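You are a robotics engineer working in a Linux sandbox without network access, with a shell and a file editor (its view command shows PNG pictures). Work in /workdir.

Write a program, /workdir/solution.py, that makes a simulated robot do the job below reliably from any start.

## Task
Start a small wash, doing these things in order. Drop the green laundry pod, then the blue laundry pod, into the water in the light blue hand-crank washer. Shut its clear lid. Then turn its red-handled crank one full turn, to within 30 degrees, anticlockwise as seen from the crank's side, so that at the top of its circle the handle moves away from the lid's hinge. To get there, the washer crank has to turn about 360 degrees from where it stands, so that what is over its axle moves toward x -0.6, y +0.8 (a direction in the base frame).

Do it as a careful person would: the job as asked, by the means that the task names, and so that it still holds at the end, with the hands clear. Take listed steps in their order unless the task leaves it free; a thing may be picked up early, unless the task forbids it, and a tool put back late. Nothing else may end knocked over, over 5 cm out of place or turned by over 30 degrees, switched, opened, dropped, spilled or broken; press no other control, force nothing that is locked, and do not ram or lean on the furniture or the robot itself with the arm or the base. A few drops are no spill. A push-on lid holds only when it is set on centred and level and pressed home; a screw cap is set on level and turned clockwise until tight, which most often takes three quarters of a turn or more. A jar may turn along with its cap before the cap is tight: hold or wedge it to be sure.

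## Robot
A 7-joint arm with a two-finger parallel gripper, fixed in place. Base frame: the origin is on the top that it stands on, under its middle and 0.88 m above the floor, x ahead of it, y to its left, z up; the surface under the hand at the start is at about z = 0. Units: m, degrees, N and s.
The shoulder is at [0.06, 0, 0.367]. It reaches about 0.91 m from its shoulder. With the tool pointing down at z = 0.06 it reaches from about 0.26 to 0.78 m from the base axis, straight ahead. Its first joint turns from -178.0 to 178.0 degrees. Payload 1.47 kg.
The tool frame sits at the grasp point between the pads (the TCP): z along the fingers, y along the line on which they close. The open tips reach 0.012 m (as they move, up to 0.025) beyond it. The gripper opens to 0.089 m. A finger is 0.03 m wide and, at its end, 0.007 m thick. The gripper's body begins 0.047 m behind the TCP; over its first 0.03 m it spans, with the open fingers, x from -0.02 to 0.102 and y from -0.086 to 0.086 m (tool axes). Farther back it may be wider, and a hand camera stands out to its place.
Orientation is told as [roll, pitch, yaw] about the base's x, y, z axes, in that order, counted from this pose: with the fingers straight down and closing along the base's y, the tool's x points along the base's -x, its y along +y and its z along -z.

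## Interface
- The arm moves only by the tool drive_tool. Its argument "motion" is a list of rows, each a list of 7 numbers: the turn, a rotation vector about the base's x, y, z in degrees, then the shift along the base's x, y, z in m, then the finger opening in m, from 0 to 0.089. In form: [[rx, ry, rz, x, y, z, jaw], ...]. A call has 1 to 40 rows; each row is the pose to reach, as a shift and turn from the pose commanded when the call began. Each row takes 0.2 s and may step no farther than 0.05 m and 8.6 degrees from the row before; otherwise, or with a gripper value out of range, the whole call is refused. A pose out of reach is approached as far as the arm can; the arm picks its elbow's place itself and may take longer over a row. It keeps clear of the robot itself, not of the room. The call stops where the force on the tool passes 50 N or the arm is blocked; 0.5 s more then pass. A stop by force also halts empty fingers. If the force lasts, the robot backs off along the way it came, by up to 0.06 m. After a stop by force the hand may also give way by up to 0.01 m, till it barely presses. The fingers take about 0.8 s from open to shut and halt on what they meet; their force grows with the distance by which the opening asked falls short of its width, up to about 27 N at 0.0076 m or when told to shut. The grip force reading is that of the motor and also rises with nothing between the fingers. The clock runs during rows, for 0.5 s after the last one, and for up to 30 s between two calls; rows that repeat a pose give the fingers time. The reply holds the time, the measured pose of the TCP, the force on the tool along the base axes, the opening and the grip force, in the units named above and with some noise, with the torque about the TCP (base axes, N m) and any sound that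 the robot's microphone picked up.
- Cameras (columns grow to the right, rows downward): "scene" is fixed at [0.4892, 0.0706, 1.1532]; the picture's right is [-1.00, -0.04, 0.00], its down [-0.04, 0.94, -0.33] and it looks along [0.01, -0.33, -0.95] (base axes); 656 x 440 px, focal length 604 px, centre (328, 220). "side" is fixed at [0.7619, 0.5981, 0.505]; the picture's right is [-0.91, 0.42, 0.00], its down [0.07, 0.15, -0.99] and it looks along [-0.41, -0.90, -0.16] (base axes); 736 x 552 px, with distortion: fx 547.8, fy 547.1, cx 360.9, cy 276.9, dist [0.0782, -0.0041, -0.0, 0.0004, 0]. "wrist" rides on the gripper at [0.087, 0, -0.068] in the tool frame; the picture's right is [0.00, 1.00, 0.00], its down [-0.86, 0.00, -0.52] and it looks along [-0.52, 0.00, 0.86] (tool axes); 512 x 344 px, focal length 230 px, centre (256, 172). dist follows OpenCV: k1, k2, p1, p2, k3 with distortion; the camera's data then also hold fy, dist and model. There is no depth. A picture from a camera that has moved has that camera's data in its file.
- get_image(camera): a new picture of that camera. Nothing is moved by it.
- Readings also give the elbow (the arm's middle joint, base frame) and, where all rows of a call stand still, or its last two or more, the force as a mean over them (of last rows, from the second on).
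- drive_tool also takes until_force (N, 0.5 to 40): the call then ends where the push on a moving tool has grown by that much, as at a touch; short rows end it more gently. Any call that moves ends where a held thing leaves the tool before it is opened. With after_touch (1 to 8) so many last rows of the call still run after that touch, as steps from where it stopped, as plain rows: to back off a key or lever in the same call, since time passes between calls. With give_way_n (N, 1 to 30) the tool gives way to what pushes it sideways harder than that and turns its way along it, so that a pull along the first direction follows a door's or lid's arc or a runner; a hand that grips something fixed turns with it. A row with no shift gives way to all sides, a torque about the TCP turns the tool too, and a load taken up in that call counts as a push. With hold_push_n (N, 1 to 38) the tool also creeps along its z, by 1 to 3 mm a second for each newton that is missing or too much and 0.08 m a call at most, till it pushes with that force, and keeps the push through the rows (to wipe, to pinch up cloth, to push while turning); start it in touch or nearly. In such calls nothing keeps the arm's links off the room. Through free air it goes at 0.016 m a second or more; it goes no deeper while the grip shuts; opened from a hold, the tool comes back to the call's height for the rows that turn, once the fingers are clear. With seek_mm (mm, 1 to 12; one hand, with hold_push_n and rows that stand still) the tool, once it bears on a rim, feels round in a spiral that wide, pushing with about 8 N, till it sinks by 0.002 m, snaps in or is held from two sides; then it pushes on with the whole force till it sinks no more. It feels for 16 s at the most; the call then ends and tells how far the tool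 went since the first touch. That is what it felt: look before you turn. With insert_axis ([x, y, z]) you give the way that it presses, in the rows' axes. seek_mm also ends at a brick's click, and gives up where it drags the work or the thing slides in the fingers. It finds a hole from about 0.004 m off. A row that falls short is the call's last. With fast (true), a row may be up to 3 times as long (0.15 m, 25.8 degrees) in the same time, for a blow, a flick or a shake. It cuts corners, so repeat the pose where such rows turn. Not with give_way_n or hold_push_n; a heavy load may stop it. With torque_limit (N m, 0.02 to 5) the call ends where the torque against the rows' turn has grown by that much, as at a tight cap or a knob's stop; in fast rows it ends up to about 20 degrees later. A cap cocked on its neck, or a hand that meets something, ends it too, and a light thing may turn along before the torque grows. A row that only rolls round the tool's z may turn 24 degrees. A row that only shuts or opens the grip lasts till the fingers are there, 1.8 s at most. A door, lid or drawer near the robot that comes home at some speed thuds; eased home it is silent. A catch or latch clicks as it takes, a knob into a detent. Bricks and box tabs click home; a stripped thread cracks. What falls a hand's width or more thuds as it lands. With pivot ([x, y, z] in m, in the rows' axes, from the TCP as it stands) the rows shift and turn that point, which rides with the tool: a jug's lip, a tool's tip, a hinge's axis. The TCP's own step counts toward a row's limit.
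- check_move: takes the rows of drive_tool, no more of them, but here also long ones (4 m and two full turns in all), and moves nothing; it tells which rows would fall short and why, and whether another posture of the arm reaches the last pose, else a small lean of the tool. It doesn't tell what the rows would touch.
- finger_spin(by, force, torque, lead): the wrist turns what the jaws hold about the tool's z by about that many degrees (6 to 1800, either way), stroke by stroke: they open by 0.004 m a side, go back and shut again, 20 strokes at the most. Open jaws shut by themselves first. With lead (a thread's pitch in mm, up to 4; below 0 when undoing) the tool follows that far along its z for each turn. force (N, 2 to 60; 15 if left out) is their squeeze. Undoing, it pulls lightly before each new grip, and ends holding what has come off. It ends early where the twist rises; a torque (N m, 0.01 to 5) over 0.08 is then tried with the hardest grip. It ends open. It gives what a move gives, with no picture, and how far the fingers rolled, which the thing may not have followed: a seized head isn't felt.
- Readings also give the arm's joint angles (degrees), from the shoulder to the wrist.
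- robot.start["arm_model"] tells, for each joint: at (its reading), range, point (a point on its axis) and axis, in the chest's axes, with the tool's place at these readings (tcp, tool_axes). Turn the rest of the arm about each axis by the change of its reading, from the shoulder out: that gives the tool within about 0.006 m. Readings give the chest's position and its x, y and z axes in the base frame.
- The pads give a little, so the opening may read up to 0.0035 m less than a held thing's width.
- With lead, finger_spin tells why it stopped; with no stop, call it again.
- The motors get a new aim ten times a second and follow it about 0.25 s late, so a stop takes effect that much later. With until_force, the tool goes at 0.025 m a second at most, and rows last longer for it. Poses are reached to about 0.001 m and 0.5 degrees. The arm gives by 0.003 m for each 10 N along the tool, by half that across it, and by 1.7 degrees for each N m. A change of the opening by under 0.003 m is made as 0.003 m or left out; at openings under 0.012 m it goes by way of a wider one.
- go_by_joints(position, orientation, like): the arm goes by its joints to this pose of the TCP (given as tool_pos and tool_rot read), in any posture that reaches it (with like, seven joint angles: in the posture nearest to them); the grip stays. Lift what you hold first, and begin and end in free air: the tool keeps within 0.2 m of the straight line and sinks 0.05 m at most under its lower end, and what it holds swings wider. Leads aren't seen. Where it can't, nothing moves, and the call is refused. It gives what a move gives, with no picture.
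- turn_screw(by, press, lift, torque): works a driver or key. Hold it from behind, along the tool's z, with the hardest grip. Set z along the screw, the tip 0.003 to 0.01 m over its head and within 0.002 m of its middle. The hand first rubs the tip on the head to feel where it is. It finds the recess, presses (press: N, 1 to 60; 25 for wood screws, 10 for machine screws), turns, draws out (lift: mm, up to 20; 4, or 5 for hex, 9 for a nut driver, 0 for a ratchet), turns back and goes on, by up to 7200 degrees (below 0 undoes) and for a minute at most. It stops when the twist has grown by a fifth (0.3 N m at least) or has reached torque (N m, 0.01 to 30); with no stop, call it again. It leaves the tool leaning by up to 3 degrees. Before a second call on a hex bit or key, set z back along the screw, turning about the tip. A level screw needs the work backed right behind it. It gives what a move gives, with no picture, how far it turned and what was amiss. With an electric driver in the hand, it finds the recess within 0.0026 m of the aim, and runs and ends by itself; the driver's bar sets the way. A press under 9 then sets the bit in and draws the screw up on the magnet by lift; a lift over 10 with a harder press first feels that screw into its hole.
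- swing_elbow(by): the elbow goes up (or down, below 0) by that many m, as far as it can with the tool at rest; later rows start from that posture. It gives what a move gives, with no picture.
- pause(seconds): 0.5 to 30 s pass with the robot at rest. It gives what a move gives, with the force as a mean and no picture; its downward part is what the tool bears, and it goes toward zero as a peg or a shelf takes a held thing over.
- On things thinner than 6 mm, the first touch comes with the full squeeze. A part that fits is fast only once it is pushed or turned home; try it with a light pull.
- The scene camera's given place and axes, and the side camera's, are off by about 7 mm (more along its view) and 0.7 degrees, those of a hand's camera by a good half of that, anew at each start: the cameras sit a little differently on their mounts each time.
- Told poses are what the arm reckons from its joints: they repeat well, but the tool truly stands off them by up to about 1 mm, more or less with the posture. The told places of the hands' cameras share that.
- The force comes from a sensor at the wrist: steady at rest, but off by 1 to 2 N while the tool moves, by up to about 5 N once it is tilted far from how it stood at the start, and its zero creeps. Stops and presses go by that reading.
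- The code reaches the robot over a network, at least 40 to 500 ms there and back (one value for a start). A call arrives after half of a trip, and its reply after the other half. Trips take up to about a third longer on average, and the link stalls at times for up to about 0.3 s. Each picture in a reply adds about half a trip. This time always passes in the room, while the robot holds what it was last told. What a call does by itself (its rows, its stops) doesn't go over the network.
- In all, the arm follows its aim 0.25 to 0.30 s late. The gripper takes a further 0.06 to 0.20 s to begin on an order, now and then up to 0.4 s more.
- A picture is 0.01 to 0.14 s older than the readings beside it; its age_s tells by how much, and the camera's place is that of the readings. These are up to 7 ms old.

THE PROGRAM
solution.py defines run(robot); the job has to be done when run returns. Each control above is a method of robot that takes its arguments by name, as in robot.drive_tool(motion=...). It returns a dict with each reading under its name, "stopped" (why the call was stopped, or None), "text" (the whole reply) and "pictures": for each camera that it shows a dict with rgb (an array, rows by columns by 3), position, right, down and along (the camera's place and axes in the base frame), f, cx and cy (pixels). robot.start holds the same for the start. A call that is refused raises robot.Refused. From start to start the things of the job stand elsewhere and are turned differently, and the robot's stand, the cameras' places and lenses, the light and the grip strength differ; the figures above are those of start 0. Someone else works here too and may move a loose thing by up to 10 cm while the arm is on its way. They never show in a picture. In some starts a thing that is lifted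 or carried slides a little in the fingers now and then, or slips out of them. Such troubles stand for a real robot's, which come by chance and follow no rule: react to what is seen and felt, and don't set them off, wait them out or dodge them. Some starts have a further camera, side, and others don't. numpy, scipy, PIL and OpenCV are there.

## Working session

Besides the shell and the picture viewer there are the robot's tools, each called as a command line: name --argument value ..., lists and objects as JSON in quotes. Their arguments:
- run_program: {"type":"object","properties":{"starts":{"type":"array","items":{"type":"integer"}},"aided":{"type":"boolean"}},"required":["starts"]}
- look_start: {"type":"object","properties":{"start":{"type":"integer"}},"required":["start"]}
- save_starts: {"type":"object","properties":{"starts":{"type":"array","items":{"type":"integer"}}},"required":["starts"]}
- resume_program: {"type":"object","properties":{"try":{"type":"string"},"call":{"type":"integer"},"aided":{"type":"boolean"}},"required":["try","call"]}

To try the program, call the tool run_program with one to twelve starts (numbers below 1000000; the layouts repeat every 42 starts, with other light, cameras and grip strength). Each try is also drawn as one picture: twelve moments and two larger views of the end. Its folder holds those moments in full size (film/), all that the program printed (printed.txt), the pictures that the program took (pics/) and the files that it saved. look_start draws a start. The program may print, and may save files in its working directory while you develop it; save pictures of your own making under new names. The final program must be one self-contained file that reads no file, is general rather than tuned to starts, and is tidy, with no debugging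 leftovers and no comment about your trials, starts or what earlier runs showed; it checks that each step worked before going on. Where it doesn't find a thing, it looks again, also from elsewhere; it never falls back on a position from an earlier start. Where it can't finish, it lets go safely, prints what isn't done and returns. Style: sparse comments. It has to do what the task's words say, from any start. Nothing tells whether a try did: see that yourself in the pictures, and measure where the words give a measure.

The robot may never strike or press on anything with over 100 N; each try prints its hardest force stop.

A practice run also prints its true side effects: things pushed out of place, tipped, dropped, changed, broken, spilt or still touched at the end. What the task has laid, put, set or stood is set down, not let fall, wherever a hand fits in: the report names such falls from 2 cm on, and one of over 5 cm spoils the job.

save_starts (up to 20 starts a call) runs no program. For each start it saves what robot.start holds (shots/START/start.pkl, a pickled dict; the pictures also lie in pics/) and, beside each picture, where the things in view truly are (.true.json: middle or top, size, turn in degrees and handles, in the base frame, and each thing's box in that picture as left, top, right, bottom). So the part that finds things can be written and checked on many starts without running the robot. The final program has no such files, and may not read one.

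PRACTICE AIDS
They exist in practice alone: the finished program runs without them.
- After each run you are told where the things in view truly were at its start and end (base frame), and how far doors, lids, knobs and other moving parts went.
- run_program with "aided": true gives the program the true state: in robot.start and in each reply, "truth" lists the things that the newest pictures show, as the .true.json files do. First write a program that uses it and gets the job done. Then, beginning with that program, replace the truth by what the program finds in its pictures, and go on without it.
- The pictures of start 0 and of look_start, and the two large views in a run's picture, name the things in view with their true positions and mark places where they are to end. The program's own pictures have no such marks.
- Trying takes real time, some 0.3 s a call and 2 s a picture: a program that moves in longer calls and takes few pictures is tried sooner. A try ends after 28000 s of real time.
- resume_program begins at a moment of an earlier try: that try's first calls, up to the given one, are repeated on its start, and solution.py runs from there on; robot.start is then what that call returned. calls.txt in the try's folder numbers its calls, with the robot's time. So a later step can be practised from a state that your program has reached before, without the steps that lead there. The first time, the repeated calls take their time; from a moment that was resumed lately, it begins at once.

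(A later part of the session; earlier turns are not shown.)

```bash
cd /workdir/dev; cat parts/3_plan.py
```

```text
# ---------------------------------------------------------------- planning

CAMERA_AT = np.array([0.087, 0.0, -0.068])
CAMERA_AXES = np.array([[0, 1, 0], [-0.856, 0, -0.517], [-0.517, 0, 0.856]]).T
WIDE, POD_GAP, POD_RELEASE, HANDLE_GAP, HANDLE_LOOSE = 0.089, 0.062, 0.055, 0.05, 0.036
SWEEP = np.array([1, 1, 0.8, 0.8, 0.4, 0.4, 0.2])
GOOD_CLEARANCE, LEAST_CLEARANCE = 0.7, 0.15


class Manoeuvre:
    """A family of tool paths. `paths(x)` gives positions, axes and a cost for rows of free choices."""
    key = 0
    whole = ()
    plain = ()
    touching = ()
    jaw = WIDE
    stride = 18 * DEG

    def state(self):
        return {}

    def judge(self, world, postures):
        """Clearance of posture paths (N, K, 7)."""
        n, k = postures.shape[:2]

        def spread(values):
            return np.tile(np.broadcast_to(values, k), n)

        state = self.state()
        if 'lid' in state:
            state['lid'] = [spread(angle)[:, None] for angle in state['lid']]
        if 'crank' in state:
            state['crank'] = spread(state['crank'])[:, None]
        shares = world.clearance(postures.reshape(-1, 7), spread(self.jaw), touching=self.touching, **state)
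        return shares.reshape(n, k).min(1)


class Look(Manoeuvre):
    """Points the wrist camera at a place from about a given side."""

    def __init__(self, world, target, distance, jaw, unlike=None):
        self.world, self.target, self.distance, self.jaw, self.unlike = world, target, distance, jaw, unlike
        self.shown = target[None]
        self.low = np.array([-np.pi, -45 * DEG, -45 * DEG, 0.8 * distance, 0.0])
        self.high = np.array([np.pi, 45 * DEG, 45 * DEG, 1.4 * distance, 18 * DEG])

    def paths(self, x):
        yaw, lean_x, lean_y, distance, raised = x.T
        sight = lean(lean_x, lean_y) @ turn(EZ, yaw) @ np.diag([1.0, -1.0, -1.0])
        rot = sight @ turn(EX, -raised) @ CAMERA_AXES.T
        eye = self.target - sight[:, :, 2] * distance[:, None]
        cost = 0.6 * (lean_x ** 2 + lean_y ** 2) + 0.6 * np.abs(distance / self.distance - 1)
        cost += 0.5 * np.abs(raised - 12 * DEG) + 30 * np.maximum(0.03 - self.world.sight_gap(eye, self.shown), 0)
        if self.unlike is not None:
            cost += 0.6 * np.maximum(rot[:, :, 1] @ self.unlike[:, 1] + 0.3, 0)
        return (eye - rot @ CAMERA_AT)[:, None], rot[:, None], cost

    def judge(self, world, postures):
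        return super().judge(world, postures) / 1.3


class LookAtWasher(Look):
    """Looks at the rim so that neither the fingers nor the tub hide the handle."""

    def __init__(self, world, jaw, unlike):
        super().__init__(world, world.washer.to_base([0.06, 0.0, 0.18]), 0.3, jaw, unlike)
        self.shown = world.washer.to_base(handle_point(np.array([0.17, HANDLE_TO]), world.crank))

    def paths(self, x):
        pos, rot, cost = super().paths(x)
        seen = (self.shown - pos - rot @ CAMERA_AT) @ (rot[:, 0] @ CAMERA_AXES)
        return pos, rot, cost + 2.5 * np.clip(seen[..., 1] / seen[..., 2] - 0.05, 0, 0.3).max(1)


class Pick(Manoeuvre):
    """Comes in along the fingers and ends round a pod, pads at two of its sides."""
    back = np.array([0.085, 0.055, 0.025, 0.0, 0.0])
    key = 3
    whole = (0,)
    jaw = np.array([POD_GAP] * 4 + [POD_WIDTH])
    low = np.array([0, -20, -22, -65, -0.4 / DEG]) * DEG
    high = np.array([4 / DEG, 20, 22, 65, 0.6 / DEG]) * DEG

    def __init__(self, colour, pod):
        self.pod, self.touching = pod, (colour, 'counter')

    def paths(self, x):
        side, skew, roll, pitch, rise = x.T
        rot = turn(EZ, self.pod.yaw + np.floor(side) * 90 * DEG + skew) @ turn(EX, roll) @ turn(EY, pitch) @ TOOL_DOWN
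        dip = -rot[:, 2]
        lowest = [finger_reach(jaw) * dip[:, 2] + 0.015 * np.abs(dip[:, 0]) + (jaw / 2 + 0.007) * np.abs(dip[:, 1])
                  for jaw in (POD_GAP, POD_WIDTH)]
        bite = stack(0.011 * np.clip(dip[:, 0] / 0.6, -1, 1), 0, finger_reach(POD_WIDTH) - 0.006)
        pos = self.pod.origin - apply(rot, bite)
        pos[:, 2] = np.maximum(*lowest) + 0.003
        away = unit(np.maximum(rise, 0)[:, None] * EZ - rot[:, :, 2])
        cost = 0.45 * pitch ** 2 + 3 * roll ** 2 + 2.5 * skew ** 2 + 0.2 * np.maximum(rise, 0)
        return pos[:, None] + away[:, None] * self.back[:, None], np.repeat(rot[:, None], len(self.back), 1), cost


class Drop(Manoeuvre):
    """Lowers a held pod into the tub's mouth, beside what floats there."""
    back = np.array([0.1, 0.065, 0.03, 0.0])
    key = 3
    jaw = POD_RELEASE + 0.005
    low = np.array([-np.pi, -50 * DEG, -50 * DEG, -0.035, -0.045, 0.165])
    high = np.array([np.pi, 50 * DEG, 50 * DEG, 0.035, 0.02, 0.23])

    def __init__(self, washer, floating):
        self.washer, self.floating = washer, floating

    def paths(self, x):
        yaw, lean_x, lean_y = x.T[:3]
        rot = lean(lean_x, lean_y) @ turn(EZ, yaw) @ TOOL_DOWN
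        pos = self.washer.to_base(x[:, 3:]) - 0.017 * rot[:, :, 2]
        away = unit(EZ - rot[:, :, 2])
        cost = 0.3 * (lean_x ** 2 + lean_y ** 2) + 4 * (x[:, 5] - self.low[5]) + 50 * (x[:, 3] ** 2 + x[:, 4] ** 2)
        cost += 3 * np.maximum(np.abs(rot[:, 2, 1]) - 0.4, 0)
        for place in self.floating:
            cost += 15 * np.maximum(0.045 - np.linalg.norm(x[:, 3:5] - place[:2], axis=1), 0)
        return pos[:, None] + away[:, None] * self.back[:, None], np.repeat(rot[:, None], len(self.back), 1), cost

    def judge(self, world, postures):
        return super().judge(world, postures) / 1.4


class PushLid(Manoeuvre):
    """Follows the lid's outer face with the shut finger tips from one angle down to another."""
    jaw = 0.0
    touching = ('lid',)
    low = np.array([-np.pi, -100 * DEG, -100 * DEG, -np.pi, 0.03, 0.0])
    high = np.array([np.pi, 100 * DEG, 100 * DEG, np.pi, 0.09, 1.0])

    def __init__(self, washer, start, end):
        self.washer = washer
        arc = np.linspace(start, end, 2 + int((start - end) / (9 * DEG)))
        self.angles = np.r_[start, start, arc]
        self.above = np.r_[0.05, 0.025, 0 * arc]
        self.key = 2
        self.pressing = end == 0
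        if self.pressing:
            self.touching = ('lid', 'washer')

    def state(self):
        return {'lid': (0.0, self.angles)}

    def paths(self, x):
        yaw, lean_x, lean_y, bearing, off_centre, follow = x.T
        side, out = off_centre * np.sin(bearing), 0.12 + off_centre * np.cos(bearing)
        face = turn(EX, -self.angles)
        along = turn(EX, follow[:, None] * (self.angles[-1] - self.angles))
        rot = along @ (lean(lean_x, lean_y) @ turn(EZ, yaw) @ TOOL_DOWN)[:, None]
        facing = np.einsum('ki,nkij->nkj', face[:, :, 2], rot)
        proud = LID_FACE + self.above + 0.015 * np.abs(facing[..., 0]) + 0.007 * np.abs(facing[..., 1])
        tip = HINGE + apply(face, stack(side[:, None], -out[:, None], proud))
        pos = tip - finger_reach(0.0) * rot[..., 2]
        cost = (4 if self.pressing else 1.5) * np.maximum(0.19 - out, 0) + 20 * np.maximum(0.1 - out, 0) + 0.05 * follow
        cost += 3 * np.maximum(facing[..., 2].max(1), 0) + (0.5 if self.pressing else 0.15) * (1 + facing[:, -1, 2])
        return self.washer.to_base(pos), self.washer.rot @ rot, cost


class TipLid(Manoeuvre):
    """Draws the open lid forward with the side of the shut fingers laid over its edge."""
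    jaw = 0.0
    key = 2
    touching = ('lid',)
    low = np.array([-np.pi, -100 * DEG, -100 * DEG, -95 * DEG, 0.0])
    high = np.array([np.pi, 100 * DEG, 100 * DEG, 95 * DEG, 1.0])

    def __init__(self, washer, start, end):
        self.washer = washer
        self.angles = np.r_[start, start, np.linspace(start, end, 3)]

    def state(self):
        return {'lid': (0.0, self.angles)}

    def paths(self, x):
        yaw, lean_x, lean_y, bearing, follow = x.T[..., None]
        face = turn(EX, -self.angles)
        rot = turn(EX, follow * (self.angles[0] - self.angles)) @ lean(lean_x, lean_y) @ turn(EZ, yaw) @ TOOL_DOWN
        outward = apply(face, stack(np.sin(bearing), -np.cos(bearing), 0))
        push = unit(np.cross(rot[..., 2], np.cross(face[..., 2], outward)))
        shutting = -(push * face[..., 2]).sum(2)
        push, shutting = push * np.sign(shutting)[..., None], np.abs(shutting)
        facing = np.abs(np.einsum('nki,nkij->nkj', push, rot))
        aside = 0.015 * facing[..., 0] + 0.008 * facing[..., 1] + [0.03, 0.014, 0, 0, 0]
        back = finger_reach(0.0) - 0.015 + np.array([0.045, 0, 0, 0, 0])
        edge = HINGE + apply(face, [0, -0.12, LID_FACE]) + LID_RADIUS * outward
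        pos = edge - aside[..., None] * push - back[:, None] * rot[..., 2]
        cost = 0.1 * bearing[:, 0] ** 2 + 0.05 * follow[:, 0] + 8 * np.maximum(0.75 - shutting, 0).max(1)
        cost += 8 * np.maximum((push * outward).sum(2), 0).max(1)
        return self.washer.to_base(pos), self.washer.rot @ rot, cost


class TurnCrank(Manoeuvre):
    """Turns the crank in strokes. The handle does not spin, so the hand rolls with it and rolls back between grips."""
    back = np.array([0.075, 0.045, 0.02])
    key = 3
    whole = (0,)
    touching = ('handle',)
    low = np.array([0, -110 * DEG, -50 * DEG, 0.172, -0.002] + [-40 * DEG] * 4)
    high = np.array([2, 110 * DEG, 90 * DEG, 0.21, 0.016] + [40 * DEG] * 4)
    plain = (5, 6, 7, 8)
    stride = 45 * DEG

    def __init__(self, washer, start, end, stroke):
        self.washer, self.start, self.end = washer, start, end
        self.strokes = int(np.ceil(abs(end - start) / stroke - 0.01))
        marks = np.linspace(start, end, self.strokes + 1)
        angles = np.linspace(marks[:-1], marks[1:], 3).T
        self.angles = np.pad(angles.ravel(), 3, 'edge')
        self.middles = np.pad(np.repeat(angles[:, 1], 3), 3, 'edge')
        self.backs = np.r_[self.back, np.zeros(angles.size), self.back[::-1]]
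        self.jaw = np.where(self.backs > 0, HANDLE_GAP, HANDLE_LOOSE)

    def state(self):
        return {'crank': self.angles}

    def paths(self, x):
        flip, roll, tilt, grip_x, depth, roll_a, roll_b, tilt_a, tilt_b = x.T[..., None]
        from_middle = self.middles - (self.start + self.end) / 2
        odd, even = np.sin(from_middle), 1 - np.cos(from_middle)
        rot = (turn(EX, roll + roll_a * odd + roll_b * even + self.angles - self.middles)
               @ turn(EY, tilt + tilt_a * odd + tilt_b * even) @ turn(EZ, np.pi * np.floor(flip)) @ TOOL_DOWN)
        pos = handle_point(grip_x, self.angles) - rot[..., 2] * (depth + self.backs)[..., None]
        cost = 0.08 * roll ** 2 + 0.05 * tilt ** 2 + 6 * np.abs(grip_x - 0.19) + 12 * np.abs(depth - 0.007)
        cost += 0.15 * np.hypot(roll_a, roll_b) + 0.3 * np.hypot(tilt_a, tilt_b)
        return self.washer.to_base(pos), self.washer.rot @ rot, cost[:, 0]


class PushCrank(Manoeuvre):
    """Pushes the handle on with the shut finger tips, where the hand cannot reach round it."""
    back = np.array([0.06, 0.035, 0.012])
    key = 3
    jaw = 0.0
    touching = ('handle',)
    low = np.array([-np.pi, -80 * DEG, -80 * DEG, 0.17, -25 * DEG, -25 * DEG] + [-30 * DEG] * 3)
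    high = np.array([np.pi, 80 * DEG, 80 * DEG, 0.207, 25 * DEG, 25 * DEG] + [30 * DEG] * 3)
    plain = (6, 7, 8)

    def __init__(self, washer, start, end):
        self.washer, self.start, self.end = washer, start, end
        arc = np.linspace(0, 1, 2 + int((end - start) / (11 * DEG)))
        self.shares = np.pad(arc, 3, 'edge')
        self.angles = start + (end - start) * self.shares
        self.backs = np.r_[self.back, 0 * arc, self.back[::-1]]

    def state(self):
        return {'crank': self.angles}

    def paths(self, x):
        yaw, lean_x, lean_y, touch_x, slant_a, slant_b, *changes = x.T[..., None]
        yaw, lean_x, lean_y = (first + change * self.shares for first, change in zip((yaw, lean_x, lean_y), changes))
        rot = lean(lean_x, lean_y) @ turn(EZ, yaw) @ TOOL_DOWN
        slant = slant_a + (slant_b - slant_a) * self.shares
        push = stack(0, -np.cos(self.angles + slant), -np.sin(self.angles + slant))
        facing = np.einsum('nki,nkij->nkj', push, rot)
        corner = np.clip(facing * [4, 4, 0], -1, 1) * [0.014, 0.007, 0] + finger_reach(0.0) * EZ
        pos = handle_point(touch_x, self.angles) - HANDLE_RADIUS * push - apply(rot, corner)
        pos -= self.backs[:, None] * unit(0.5 * push + rot[..., 2])
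        cost = 0.5 * (slant ** 2).max(1) + 6 * np.abs(touch_x[:, 0] - 0.19)
        cost += 5 * np.maximum(0.1 - facing[..., 2], 0).max(1)
        return self.washer.to_base(pos), self.washer.rot @ rot, cost


class Plan:
    """One path of a manoeuvre, with the postures that the arm will take."""

    def __init__(self, move, choice, postures, clearance):
        self.move, self.choice, self.postures, self.clearance = move, choice, postures, clearance
        self.pos, self.rot, _ = (part[0] for part in move.paths(choice[None]))


def joint_line(a, b):
    return np.linspace(a, b, 2 + int(np.linalg.norm((b - a) * SWEEP) / (2 * DEG)))


class Tree:
    """Postures that can be reached from a root without touching anything."""

    def __init__(self, root):
        self.nodes, self.parents, self.fresh = root[None], [None], 0

    def nearest(self, targets):
        apart = np.linalg.norm((targets[:, None] - self.nodes) * SWEEP, axis=2)
        return apart.argmin(1), apart.min(1)

    def grow(self, targets, free):
        parents, apart = self.nearest(targets)
        steps = (targets - self.nodes[parents]) * np.minimum(1, 20 * DEG / (apart + 1e-9))[:, None]
        lines = self.nodes[parents, None] + steps[:, None] * np.linspace(0.125, 1, 8)[:, None]
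        reached = free(lines.reshape(-1, 7)).reshape(-1, 8).cumprod(1).sum(1)
        grown = reached > 1
        self.fresh = len(self.nodes) - 1
        self.nodes = np.r_[self.nodes, lines[grown, reached[grown] - 1]]
        self.parents += parents[grown].tolist()

    def pairs(self, other):
        """The two newest nodes that are nearest to another tree, each with its partner there."""
        partners, apart = other.nearest(self.nodes[self.fresh:])
        return [(self.fresh + i, partners[i]) for i in np.argsort(apart)[:2]]

    def branch(self, node):
        way = []
        while node is not None:
            way.append(self.nodes[node])
            node = self.parents[node]
        return way


class Planner:
    def __init__(self, world):
        self.world = world
        self.rng = np.random.default_rng(0)
        self.barred = []
        samples = self.rng.uniform(Q_LOW, Q_HIGH, (60000, 7))
        samples[:, 2] *= self.rng.uniform(0.2, 1, len(samples))
        pos, rot = tool_pose(samples)
        useful = (pos[:, 2] > -0.05) & (pos[:, 2] < 0.7) & (rot[:, 2, 2] < 0.4)
        self.seeds = samples[useful]
        self.seed_marks = self.marks(pos[useful], rot[useful])

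    @staticmethod
    def marks(pos, rot):
        return np.c_[pos * 4, rot[:, :, 2], 0.6 * rot[:, :, 0]].astype(np.float32)

    def seeds_for(self, pos, rot):
        apart = (self.seed_marks ** 2).sum(1) - 2 * self.marks(pos, rot) @ self.seed_marks.T
        nearest = np.argpartition(apart, 4, axis=1)[:, :4]
        return self.seeds[nearest[np.arange(len(pos)), self.rng.integers(0, 4, len(pos))]]

    def rate(self, move, choices, q, now):
        """Follows each choice from its seed posture; gives postures, clearances and scores."""
        pos, rot, cost = move.paths(choices)
        if q is None:
            q = self.seeds_for(pos[:, move.key], rot[:, move.key])
        postures, miss = track(q, pos, rot, move.key)
        clearance = -10 - 100 * miss
        near = miss < 0.03
        if near.any():
            clearance[near] = move.judge(self.world, postures[near])
        clearance = np.where(miss > 0.0008, np.minimum(clearance, 0) - 100 * miss, clearance)
        strain = np.maximum(np.maximum(EASY_LOW - postures, postures - EASY_HIGH), 0).max(1).sum(1)
        stride = np.abs(np.diff(postures, axis=1)).max((1, 2), initial=0)
        cost = cost + 0.9 * strain + 1.0 * np.maximum(stride - move.stride, 0)
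        cost += 0.03 * np.abs(postures[:, 0] - now) @ [1, 1, 1, 1, 0.7, 0.7, 0.4]
        score = np.minimum(clearance, 1.3) + 1.5 * np.minimum(clearance - 0.8, 0) - cost
        return postures, clearance, score

    def search(self, move, now, effort=1):
        """Evolves choices and postures; gives the best few plans that differ in posture."""
        span, count, kept = move.high - move.low, 500 * effort, 40
        choices = self.rng.uniform(move.low, move.high, (count, len(span)))
        choices[:count * 2 // 3, list(move.plain)] = 0
        postures, clearance, score = self.rate(move, choices, None, now)
        for generation in range(8 + 6 * effort):
            best = self.varied(postures[:, move.key], score, kept)
            choices, postures, clearance, score = choices[best], postures[best], clearance[best], score[best]
            if generation >= 5 and clearance[0] > 1.2:
                break
            parents = (self.rng.uniform(0, 1, 160 * effort) ** 2 * len(best)).astype(int)
            size = 10 ** self.rng.uniform(-1.9, -0.7, (len(parents), 1))
            change = self.rng.normal(size=(len(parents), len(span))) * span * size
            change *= self.rng.uniform(size=change.shape) < 0.6
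            change[:, list(move.whole)] = 0
            young = np.clip(choices[parents] + change, move.low, move.high)
            q = postures[parents, move.key] + self.rng.normal(size=(len(parents), 7)) * 2.5 * size
            rated = self.rate(move, young, np.clip(q, Q_LOW, Q_HIGH), now)
            choices, postures, clearance, score = (
                np.concatenate(pair) for pair in zip((choices, postures, clearance, score), (young, *rated)))
        best = self.varied(postures[:, move.key], score, 5, per_group=1)
        return [Plan(move, choices[i], postures[i], clearance[i]) for i in best]

    def search_hard(self, move, now):
        plans = self.search(move, now)
        for effort in (2, 3):
            if plans[0].clearance < GOOD_CLEARANCE:
                plans = max(plans, self.search(move, now, effort), key=lambda found: found[0].clearance)
        return plans

    def from_here(self, move, choice, now):
        """The same choice for a manoeuvre, followed from the posture that the arm is in."""
        pos, rot, _ = move.paths(choice[None])
        postures, miss = track(now[None], pos, rot)
        return Plan(move, choice, postures[0], move.judge(self.world, postures)[0] if miss[0] < 0.002 else -10)

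    @staticmethod
    def varied(q, score, count, per_group=5):
        chosen = []
        for i in np.argsort(-score):
            if (np.abs(q[chosen] - q[i]).max(1, initial=0) < 35 * DEG).sum() < per_group:
                chosen.append(i)
                if len(chosen) == count:
                    break
        return chosen

    def way_out(self, q, jaw):
        """A short straight move of the tool that gains room from everything near."""
        pos, rot = tool_pose(q)
        shift = self.rng.normal(size=(400, 1, 3)) * self.rng.uniform(0.01, 0.05, (400, 1, 1))
        spin = self.rng.normal(size=(400, 1, 3)) * self.rng.uniform(0, 8 * DEG, (400, 1, 1))
        share = np.linspace(0, 1, 7)[:, None]
        pos, rot = pos + shift * share, Rotation.from_rotvec((spin * share).reshape(-1, 3)).as_matrix() @ rot
        rot = rot.reshape(400, 7, 3, 3)
        postures, miss = track(np.tile(q, (400, 1)), pos, rot)
        gaps = np.minimum(self.world.gaps(postures.reshape(-1, 7), jaw), 1.4).reshape(400, 7, -1)
        loss = np.maximum(gaps[:, :1] - gaps, 0).max(1).sum(1)
        score = gaps[:, 1:].mean(1).sum(1) - 3 * loss - 300 * miss - np.abs(postures[:, -1] - q).max(1)
        best = np.argmax(score)
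        return pos[best], rot[best]

    def transit(self, start, goal, jaw):
        """Waypoints in joint space from one posture to another, or None."""
        ends = self.world.gaps(np.array([start, goal]), jaw, wanted=TRAVEL_GAP)
        trees = [Tree(start), Tree(goal)]
        for wanted, rounds in ((1.6, 24), (1.15, 60), (0.8, 120), (0.5, 200)):
            def free(q):
                from_ends = np.linalg.norm((q[:, None] - [start, goal]) * SWEEP, axis=2)[..., None]
                needed = np.minimum(wanted, (ends - 0.08 + 2.5 * np.maximum(from_ends - 0.08, 0)).min(1))
                allowed = (self.world.gaps(q, jaw, wanted=TRAVEL_GAP) >= needed).all(1)
                for posture in self.barred:
                    allowed &= np.linalg.norm((q - posture) * SWEEP, axis=1) > np.minimum(0.15, from_ends.min(1)[:, 0] - 0.05)
                return allowed

            if free(joint_line(start, goal)).all():
                return [start, goal]
            for attempt in range(rounds):
                one, other = trees[::-1] if attempt % 2 else trees
                sources = np.r_[one.nodes[self.rng.integers(0, len(one.nodes), 12)], one.nodes[-4:],
                                other.nodes[self.rng.integers(0, len(other.nodes), 8)]]
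                spread = 10 ** self.rng.uniform(-1.1, -0.1, (len(sources), 1)) / np.sqrt(SWEEP)
                one.grow(np.clip(sources + self.rng.normal(size=sources.shape) * spread, Q_LOW, Q_HIGH), free)
                for near, far in one.pairs(other):
                    if free(joint_line(one.nodes[near], other.nodes[far])).all():
                        way = one.branch(near)[::-1] + other.branch(far)
                        return self.shorten(way[::-1] if attempt % 2 else way, free)
        return None

    def shorten(self, way, free):
        for _ in range(3):
            if len(way) == 2:
                break
            dense = np.concatenate([np.linspace(a, b, 5)[:-1] for a, b in zip(way, way[1:])] + [way[-1:]])
            way, at = [dense[0]], 0
            while at < len(dense) - 1:
                reach = range(len(dense) - 1, at + 1, -max(1, (len(dense) - at) // 14))
                at = next((k for k in reach if free(joint_line(dense[at], dense[k])).all()), at + 1)
                way.append(dense[at])
        return way
```

```bash
cd /workdir/dev; cat parts/4_see.py parts/5_things.py
```

```text
# ---------------------------------------------------------------- pictures

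def ramp(value, low, high):
    return np.clip((value - low) / (high - low), 0, 1)


class View:
    """A white-balanced picture and its pinhole camera."""

    def __init__(self, picture, on_hand, q, jaw):
        self.on_hand, self.trust = on_hand, 1.0 if on_hand else 0.25
        self.told_eye = self.eye = np.array(picture['position'], float)
        self.told_axes = self.axes = np.array([picture[name] for name in ('right', 'down', 'along')], float).T
        self.focal = np.array([picture['f'], picture.get('fy') or picture['f']])
        self.centre = np.array([picture['cx'], picture['cy']]) - 0.5
        rgb = np.asarray(picture['rgb'], np.float32) + 2
        if picture.get('dist') is not None:
            lens = np.vstack([np.c_[np.diag(self.focal), self.centre], EZ])
            rgb = cv2.undistort(rgb, lens, np.array(picture['dist'], float)) + 1
        smooth = cv2.blur(rgb, (5, 5))
        self.burnt = smooth.max(2) > 235
        pale = smooth[::3, ::3][~self.burnt[::3, ::3]]
        pale = pale[pale.min(1) > 0.72 * pale.max(1)]
        if len(pale) > 50:
            pale = pale[pale.sum(1) >= np.percentile(pale.sum(1), 85)]
            rgb /= np.median(pale / pale[:, 1:2], 0)
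        self.rgb = rgb / 255
        self.hue, self.saturation, self.value = cv2.split(cv2.cvtColor(self.rgb, cv2.COLOR_RGB2HSV))
        self.open = self.past_robot(q, jaw)

    def remount(self, error):
        """Corrects the wrist camera's told pose by a shift and a turn in its own axes."""
        if self.on_hand:
            self.eye = self.told_eye + self.told_axes @ error[:3]
            self.axes = self.told_axes @ Rotation.from_rotvec(error[3:]).as_matrix()

    def past_robot(self, q, jaw):
        """One where the robot does not hide the room, else zero."""
        free = np.ones(self.hue.shape, np.float32)
        balls = robot_balls(q[None], jaw)[0]
        depths = (balls - self.eye) @ self.axes[:, 2]
        for pixel, depth, radius in zip(self.project(balls), depths, RADIUS):
            if depth > 2.5 * radius and np.abs(pixel).max() < 3000:
                size = self.focal[0] * (radius + (0.002 if self.on_hand else 0.012)) / depth
                cv2.circle(free, tuple(np.round(pixel).astype(int).tolist()), int(size), 0, -1)
        return free

    def tint(self, hue, spread, saturation):
        """How much each pixel looks like a colour, from 0 to 1."""
        return (ramp(np.abs(wrap(self.hue - hue, 360)), 1.3 * spread, 0.7 * spread)
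                * ramp(self.saturation, 0.7 * saturation, 1.3 * saturation) * ramp(self.value, 0.08, 0.16))

    def project(self, points):
        seen = (np.asarray(points) - self.eye) @ self.axes
        return self.centre + self.focal * seen[..., :2] / np.maximum(seen[..., 2:], 1e-3)

    def rays(self, pixels):
        flat = (np.asarray(pixels) - self.centre) / self.focal
        return unit(flat @ self.axes[:, :2].T + self.axes[:, 2])

    def cast(self, pixels, height):
        rays = self.rays(pixels)
        return self.eye + rays * (height - self.eye[2]) / np.minimum(rays[..., 2:], -1e-3)

    def sample(self, image, points):
        return read(image, self.project(points))


def read(image, pixels):
    """Values of an image between its pixels; zero outside."""
    rows = np.clip(pixels, -9, 9999).astype(np.float32).reshape(-1, *pixels.shape[-2:])
    values = cv2.remap(image, rows, None, cv2.INTER_LINEAR)
    return values.reshape(pixels.shape[:-1] + image.shape[2:])


# ---------------------------------------------------------------- finding the workplace

# Hue, its spread, least saturation, and the box in the workplace's frame that shows that colour.
LANDMARKS = [(14, 7, 0.6, (1.405, 0.39, 0.0), (1.545, 0.455, 0.055)),
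             (335, 14, 0.25, (1.032, 0.17, 0.59), (1.152, 0.22, 0.68)),
             (335, 14, 0.25, (0.14, 0.07, 0.0), (0.2, 0.13, 0.19)),
             (52, 10, 0.45, (0.42, 0.09, 0.59), (0.5, 0.22, 0.8))]
COUNTER_COVERS = [((1.39, 0.14, 0), (1.61, 0.36, 0.25)), ((0.548, 0.11, 0), (0.612, 0.173, 0.15))]
SHELF_LEVELS = (0.567, SHELF_TOP, 0.93)
SHIFTS = np.arange(-2.0, 2.0, 0.004)


def votes(low, high, weights):
    """For each of the SHIFTS, the weight of the intervals that hold it."""
    held = high > low
    first, last = (np.bincount(np.searchsorted(SHIFTS, end[held]), weights[held], len(SHIFTS) + 1)
                   for end in (low, high))
    return cv2.GaussianBlur(np.cumsum(first - last)[None, :-1].astype(float), (0, 0), 1.5)[0]


def shifts_that_hit(eyes, rays, low, high):
    """The shifts of a box along x at which each ray meets it."""
    ends = (np.array([low, high])[:, None, 1:] - eyes[:, 1:]) / (rays[:, 1:] + 1e-9)
    enter, leave = np.maximum(ends.min(0).max(1), 0), ends.max(0).min(1)
    x = eyes[:, 0] + rays[:, 0] * np.array([enter, leave])
    return x.min(0) - high[0], np.where(leave > enter, x.max(0) - low[0], -9)


def counter_likeness(view):
    """The counter is a little greener than walls, floor and shelves, in warm light and in cool."""
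    red, green, blue = cv2.split(np.log(cv2.GaussianBlur(view.rgb, (0, 0), 1.2)))
    plain = (green > np.log(0.13)) & (view.saturation < 0.3) & (view.open > 0)
    return green - red + 0.6 * (green - blue), plain


def room_clues(view):
    """Rays of a picture, how much each speaks for the counter, and the landmarks' colours on it."""
    pixels = np.stack(np.meshgrid(*(np.arange(2, size, 4) for size in view.hue.shape[::-1])), -1).reshape(-1, 2)
    pixels = pixels[view.rays(pixels)[:, 2] < -0.25]
    at = pixels[:, 1], pixels[:, 0]
    greenness, plain = (image[at] for image in counter_likeness(view))
    plain &= ~view.burnt[at]
    levels = (250 * ramp(greenness[plain], -0.11, 0.14)).astype(np.uint8)
    divide = min(cv2.threshold(levels, 0, 1, cv2.THRESH_OTSU)[0] / 1000 - 0.11, 0.06)
    weight = plain * np.clip((greenness - divide) / 0.04, -0.7, 1)
    tints = np.stack([view.tint(*mark[:3])[at] for mark in LANDMARKS], 1)
    return np.tile(view.eye, (len(pixels), 1)), view.rays(pixels), weight * view.trust, tints * view.trust


def fit_counter_edges(views, yaw, wall):
    """Sharpens the wall's direction and distance on the edges of the counter and of the shelf over it."""
    yaws, walls = np.meshgrid(yaw + np.arange(-9, 9, 0.25) * DEG, wall + np.arange(-0.09, 0.09, 0.003))
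    score = np.zeros(yaws.shape)
    for view in views:
        greenness, plain = counter_likeness(view)
        image = np.dstack([np.clip(greenness, -0.15, 0.2), plain]).astype(np.float32)
        x = view.cast(view.centre, 0.0) @ turn(EZ, yaw)[:, 0] + np.arange(-0.8, 0.8, 0.025)
        eye = turn(EZ, yaws)[..., 1] @ view.eye
        back = walls
        for z in SHELF_LEVELS:
            if z < view.eye[2] - 0.02:
                back = np.maximum(back, eye + (walls + SHELF_DEPTH - 0.003 - eye) * view.eye[2] / (view.eye[2] - z))
        for y, inward in ((walls + COUNTER_DEPTH, -0.012), (back, 0.016)):
            inner, outer = (view.sample(image, stack(x, y[..., None] + side, 0) @ turn(EZ, -yaws))
                            for side in (inward, -inward))
            step = np.clip(inner[..., 0] - outer[..., 0], -0.06, 0.06) * (inner[..., 1] * outer[..., 1] > 0.9)
            score += view.trust * step.sum(-1)
    best = np.argmax(cv2.GaussianBlur(score, (0, 0), 1.5))
    return yaws.flat[best], walls.flat[best]


def find_room(views):
    """Fits the counter, the shelves and the things by the wall. Gives how well it fits, and the frame."""
    eyes, rays, weight, tints = (np.concatenate(column) for column in zip(*map(room_clues, views)))
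    counter, *shelves = (np.where(eyes[:, 2:] > z, eyes + rays * (z - eyes[:, 2:]) / rays[:, 2:], np.nan)
                         for z in (0.0, *SHELF_LEVELS))
    depths = [SHELF_DEPTH - 0.003 - slack * np.sign(weight) for slack in (0.015, 0.015, 0.03)]

    def in_sight(yaw):
        """For each ray, the places of the wall between which it would show the counter."""
        outward = turn(EZ, yaw)[:, 1]
        hidden = np.fmin.reduce([counter @ outward] + [hit @ outward - depth for hit, depth in zip(shelves, depths)])
        return counter @ outward - COUNTER_DEPTH, hidden

    def best_shift(score, span):
        best = np.argmax(np.where((SHIFTS < 0) & (SHIFTS > -span), score, -np.inf))
        return score[best], SHIFTS[best]

    def along(yaw, wall):
        rot = turn(EZ, yaw)
        front, hidden = in_sight(yaw)
        on_counter = (front < wall) & (wall < hidden)
        local = eyes @ rot - wall * EY, rays @ rot
        x = counter @ rot[:, 0]
        score = votes(x - COUNTER_LENGTH, x, weight * on_counter)
        for box in COUNTER_COVERS:
            score -= 0.5 * votes(*shifts_that_hit(*local, *box), weight * on_counter)
        for tint, (*_, low, high) in zip(tints.T, LANDMARKS):
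            shown = ~on_counter if low[2] > 0 else on_counter
            score += votes(*shifts_that_hit(*local, low, high), 5 * tint * shown - 2 * np.maximum(weight, 0))
        score, shift = best_shift(score, COUNTER_LENGTH)
        return score / max(weight[weight > 0].sum(), 1), Placement(*rot[:2, :2] @ [shift, wall], yaw)

    strips = sorted(((*best_shift(votes(*in_sight(yaw), weight), COUNTER_DEPTH), yaw)
                     for yaw in np.arange(0, 360, 2) * DEG), reverse=True)
    tried = []
    for _, wall, yaw in strips:
        if len(tried) < 5 and all(abs(wrap(yaw - other)) > 9 * DEG for other, _ in tried):
            tried.append((yaw, wall))
    return max((along(*fit_counter_edges(views, *strip)) for strip in tried), key=lambda fit: fit[0])
# ---------------------------------------------------------------- finding the washer and the pods

PLATE_TOP = 0.012
PLATE_CORNERS = np.array([(0.123, 0.0995), (-0.124, 0.0995), (-0.124, -0.0995), (0.123, -0.0995)])
MOUNT_DOUBT = np.array([0.004, 0.004, 0.006] + [0.4 * DEG] * 3)
POD_TINTS = {'green': (125, 28, 0.3), 'blue': (226, 17, 0.36)}
FILM_HEIGHT = 0.0085


def washer_features(view):
    """Pictures in which the rim, the handle and the foot plate are high."""
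    red, green, blue = cv2.split(np.log(view.rgb + 0.03))
    return (np.clip(0.5 * (blue + green) - red, 0, 0.45), 0.5 * np.clip(red - np.maximum(green, blue), 0, 1.2),
            0.5 * np.minimum(red, blue))


def find_washer(views, room, crank=0.0):
    """A rough place from the rim's ring and the red handle; None if either is not seen."""
    cell = 0.004
    grid = room.to_base(stack(*np.meshgrid(np.arange(-0.1, COUNTER_LENGTH, cell),
                                           np.arange(-0.1, COUNTER_DEPTH + 0.15, cell)), RIM_TOP))
    radius = cell * np.hypot(*np.mgrid[-33:34, -33:34])
    rim, inside = (np.exp(-0.5 * ((radius - middle) / 0.004) ** 2) for middle in (RIM_INSIDE + 0.004, 0.096))
    ring = rim / rim.sum() - inside / inside.sum()
    scores = [cv2.filter2D(view.sample(np.minimum(washer_features(view)[0], 0.3) * view.open, grid), -1, ring)
              for view in views]
    total = sum(cv2.dilate(score, np.ones((3, 3) if view.on_hand else (9, 9))) for score, view in zip(scores, views))
    best = grid.reshape(-1, 3)[np.argmax(cv2.GaussianBlur(total, (0, 0), 1))]
    nearby = np.linalg.norm(grid - best, axis=2) < 0.045
    peaks = [(score[nearby].max(), grid[nearby][np.argmax(score[nearby])]) for score in scores]
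    seen = [(view, strength, centre - RIM_TOP * EZ) for view, (strength, centre) in zip(views, peaks) if strength > 0.045]
    if not seen:
        return None
    yaws = np.arange(0, 360, 1.0) * DEG
    handle = handle_point(np.linspace(0.165, 0.205, 5), crank) @ turn(EZ, -yaws)
    red = sum(view.sample(cv2.GaussianBlur(view.tint(358, 9, 0.45), (0, 0), 2), handle + centre).mean(1)
              for view, _, centre in seen)
    if red.max() < 0.25:
        return None
    centre = np.average([centre for *_, centre in seen], 0, [strength * view.trust for view, strength, _ in seen])
    return Placement(centre[0], centre[1], yaws[np.argmax(np.convolve(np.tile(red, 3), np.ones(5), 'same')[360:720])])


def washer_outlines(eye, crank):
    """Points on the washer's edges as seen from an eye, the way to each edge's high side, and its feature."""
    around = np.linspace(0, 2 * np.pi, 72, endpoint=False)
    outward = stack(np.cos(around), np.sin(around), 0)
    axis = handle_point(np.linspace(HANDLE_FROM + 0.012, HANDLE_TO - 0.008, 9), crank)
    flank = unit(np.cross(axis - eye, EX))
    corners = np.c_[PLATE_CORNERS, [PLATE_TOP] * 4]
    sides = [(np.linspace(a, b, 16)[1:-1], unit(np.cross(EZ, b - a))) for a, b in zip(corners, np.roll(corners, -1, 0))]
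    points = [RIM_INSIDE * outward + RIM_TOP * EZ, axis + HANDLE_RADIUS * flank, axis - HANDLE_RADIUS * flank]
    ways = [outward, -flank, flank]
    for side, inward in sides:
        shows_its_face = (side[0] - eye) @ inward > 0
        points.append(side - PLATE_TOP * EZ * shows_its_face)
        ways.append(np.tile(inward, (len(side), 1)))
    kinds = np.repeat([0, 1, 1, 2, 2, 2, 2], [len(part) for part in points])
    points = np.concatenate(points)
    sight = points[:, None] + (eye - points)[:, None] * np.linspace(0, 1, 60)[:, None]
    hidden = distance_to_solids(sight, WASHER_BOXES[1:2], [(0.0, 0.0, RIM_RADIUS, RIM_TOP)]).min(1) < 0.004
    return points, np.concatenate(ways), kinds, ~hidden | (kinds == 0)


def match_edges(view, features, washer, crank, reach):
    """Looks across each expected edge for the real one, up to `reach` metres away."""
    points, ways, kinds, in_sight = washer_outlines(washer.to_local(view.eye), crank)
    at = view.project(washer.to_base(points))
    along = view.project(washer.to_base(points + 1e-3 * np.where(kinds[:, None] == 1, EX, np.cross(EZ, ways)))) - at
    normal = unit(along[:, ::-1] * [1, -1])
    normal *= np.sign(((view.project(washer.to_base(points + 1e-3 * ways)) - at) * normal).sum(1, keepdims=True))
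    span = max(2.5, reach * view.focal[0] / np.linalg.norm(washer.to_base(RIM_TOP * EZ) - view.eye))
    offsets = np.arange(-span - 1.5, span + 1.6, 0.25)
    line = at[:, None] + normal[:, None] * offsets[:, None]
    profile = np.choose(kinds[:, None], [read(image, line) for image in features])
    step = (profile[:, 12:] - profile[:, :-12]) * (read(view.open, line).min(1, keepdims=True) > 0.9)
    offsets = offsets[6:-6]
    near_top = np.maximum(step - 0.7 * step.max(1, keepdims=True), 0)
    near_top *= np.abs(offsets - offsets[step.argmax(1), None]) < 2.5
    shift = near_top @ offsets / (near_top.sum(1) + 1e-9)
    in_sight &= read(view.open, at[None])[0] > 0.9
    return {'found': at + normal * shift[:, None], 'normal': normal, 'kinds': kinds, 'in_sight': in_sight,
            'weight': in_sight * ramp(step.max(1), 0.04, 0.15) * np.array([1.0, 1.3, 0.6])[kinds]}


class WasherFit:
    """The washer's place, its crank's angle and the wrist camera's mounting error, fitted to edges."""

    def __init__(self, views, washer, crank, mount, mount_doubt, reach):
        features = [washer_features(view) for view in views]
        first = np.r_[washer.origin[:2], washer.yaw, crank, mount]
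        doubt = np.r_[0.05, 0.05, 0.5, 12 * DEG, mount_doubt]

        def misses(x):
            washer = Placement(*x[:3])
            for view, match in zip(views, matches):
                view.remount(x[4:])
                points = washer.to_base(washer_outlines(match['eye'], x[3])[0])
                yield ((view.project(points) - match['found']) * match['normal']).sum(1)

        def residuals(scaled):
            weighted = [np.arcsinh(miss / 0.7) * match['weight'] * 0.4
                        for miss, match in zip(misses(first + scaled * doubt), matches)]
            return np.concatenate(weighted + [scaled])

        scaled = np.zeros(10)
        for span in (reach, 0.6 * reach, 0.006, 0.004):
            x = first + scaled * doubt
            matches = []
            for view, images in zip(views, features):
                view.remount(x[4:])
                matches.append(match_edges(view, images, Placement(*x[:3]), x[3], span))
                matches[-1]['eye'] = Placement(*x[:3]).to_local(view.eye)
            scaled = least_squares(residuals, scaled, diff_step=None, max_nfev=12).x
        x = first + scaled * doubt
        self.washer, self.crank, self.mount = Placement(*x[:3]), x[3], x[4:]
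        self.matches, self.misses = matches, list(misses(x))
        good = np.concatenate([(np.abs(miss) < 1.5) & (match['weight'] > 0.2) for miss, match in zip(self.misses, matches)])
        kinds, in_sight = (np.concatenate([match[key] for match in matches]) for key in ('kinds', 'in_sight'))
        self.matched = np.bincount(kinds, good)
        self.share = self.matched / np.maximum(np.bincount(kinds, in_sight), 1)
        self.sound = self.share[0] > 0.55 and self.matched[0] > 25 and self.matched[1] + 0.3 * self.matched[2] > 7


def pod_tint(view, colour):
    """How much each pixel looks like a pod's gel, which is nearly black in shade."""
    hue, saturation, value = cv2.split(cv2.cvtColor(cv2.GaussianBlur(view.rgb, (0, 0), 0.6), cv2.COLOR_RGB2HSV))
    middle, spread, least = POD_TINTS[colour]
    return (ramp(np.abs(wrap(hue - middle, 360)), 1.3 * spread, 0.7 * spread)
            * ramp(saturation, 0.7 * least, 1.3 * least) * ramp(saturation * value, 0.02, 0.04))


def find_pods(view, colour, room, floor=0.0):
    """Places on the counter that show a pod of a colour, the likeliest first."""
    cell = 0.002
    grid = room.to_base(stack(*np.meshgrid(np.arange(-0.05, COUNTER_LENGTH, cell),
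                                           np.arange(-0.05, COUNTER_DEPTH + 0.08, cell)), floor + FILM_HEIGHT))
    radius = cell * np.hypot(*np.mgrid[-17:18, -17:18])
    body, around = (radius > 0.007) & (radius < 0.017), (radius > 0.027) & (radius < 0.034)
    tint = pod_tint(view, colour)
    score = cv2.filter2D(view.sample(tint, grid), -1, body / body.sum() - 1.5 * around / around.sum())
    score = cv2.GaussianBlur(score, (0, 0), 1)
    peaks = np.argwhere((score > 0.22) & (score == cv2.dilate(score, np.ones((21, 21)))))
    places = [grid[row, column] for row, column in peaks]
    pods = [fit_pod(view, tint, place) for place in places if over_counter(room, place, 0.03)
            and distance_to_solids(room.to_local(np.linspace(place, view.eye, 200)), ROOM_BOXES).min() > -0.01]
    return sorted((pod for pod in pods if pod.likeness > 0.35), key=lambda pod: -pod.likeness)


def fit_pod(view, tint, middle):
    """Fits the coloured square and the pale film round it, part of which the square's dome may hide."""
    pale = np.log(view.rgb.min(2) + 0.05)
    along = np.linspace(-1, 1, 9)
    sight = middle - view.eye
    overhang = (POD_HEIGHT - FILM_HEIGHT) * sight / max(-sight[2], 0.02)
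    middle, yaw = middle - 0.3 * overhang * [1, 1, 0], 0.0
    for reach, swing in ((0.005, 45 * DEG), (0.0012, 9 * DEG)):
        x, y, yaws = np.meshgrid(*[np.linspace(-reach, reach, 7)] * 2, yaw + np.linspace(-swing, swing, 19))
        centres = (middle + stack(x, y, 0)).reshape(-1, 1, 3)
        sides = turn(EZ, -yaws.reshape(-1, 1) - np.arange(4) * np.pi / 2)
        hidden = np.maximum(sides[..., :1, :] @ overhang - 0.004, 0)

        def ring(image, out, length):
            points = stack(out + hidden, length * along, 0) @ sides
            return view.sample(image, centres + points.reshape(len(centres), -1, 3))

        film = ring(pale, 0.0205, 0.02)
        inner = np.clip(film - ring(pale, 0.015, 0.013), -0.8, 0.8).mean(1)
        outer = np.clip(film - ring(pale, 0.0255, 0.02), -0.3, 0.3).mean(1)
        colour = ring(tint, 0.0135, 0.013).mean(1) - ring(tint, 0.023, 0.02).mean(1)
        best = np.argmax(0.5 * inner + 2 * outer + 0.5 * colour)
        middle, yaw = centres[best, 0], yaws.flat[best]
    pod = Placement(middle[0], middle[1], yaw)
    pod.likeness = colour[best] * (0.3 + 0.7 * ramp(outer[best], 0.0, 0.1))
    pod.whole = ring(view.open, 0.019, 0.019)[best].min() > 0.5
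    return pod


def over_counter(room, points, slack):
    x, y, _ = np.moveaxis(room.to_local(points), -1, 0)
    return (x > -slack) & (x < COUNTER_LENGTH) & (y > 0) & (y < COUNTER_DEPTH + slack)
```

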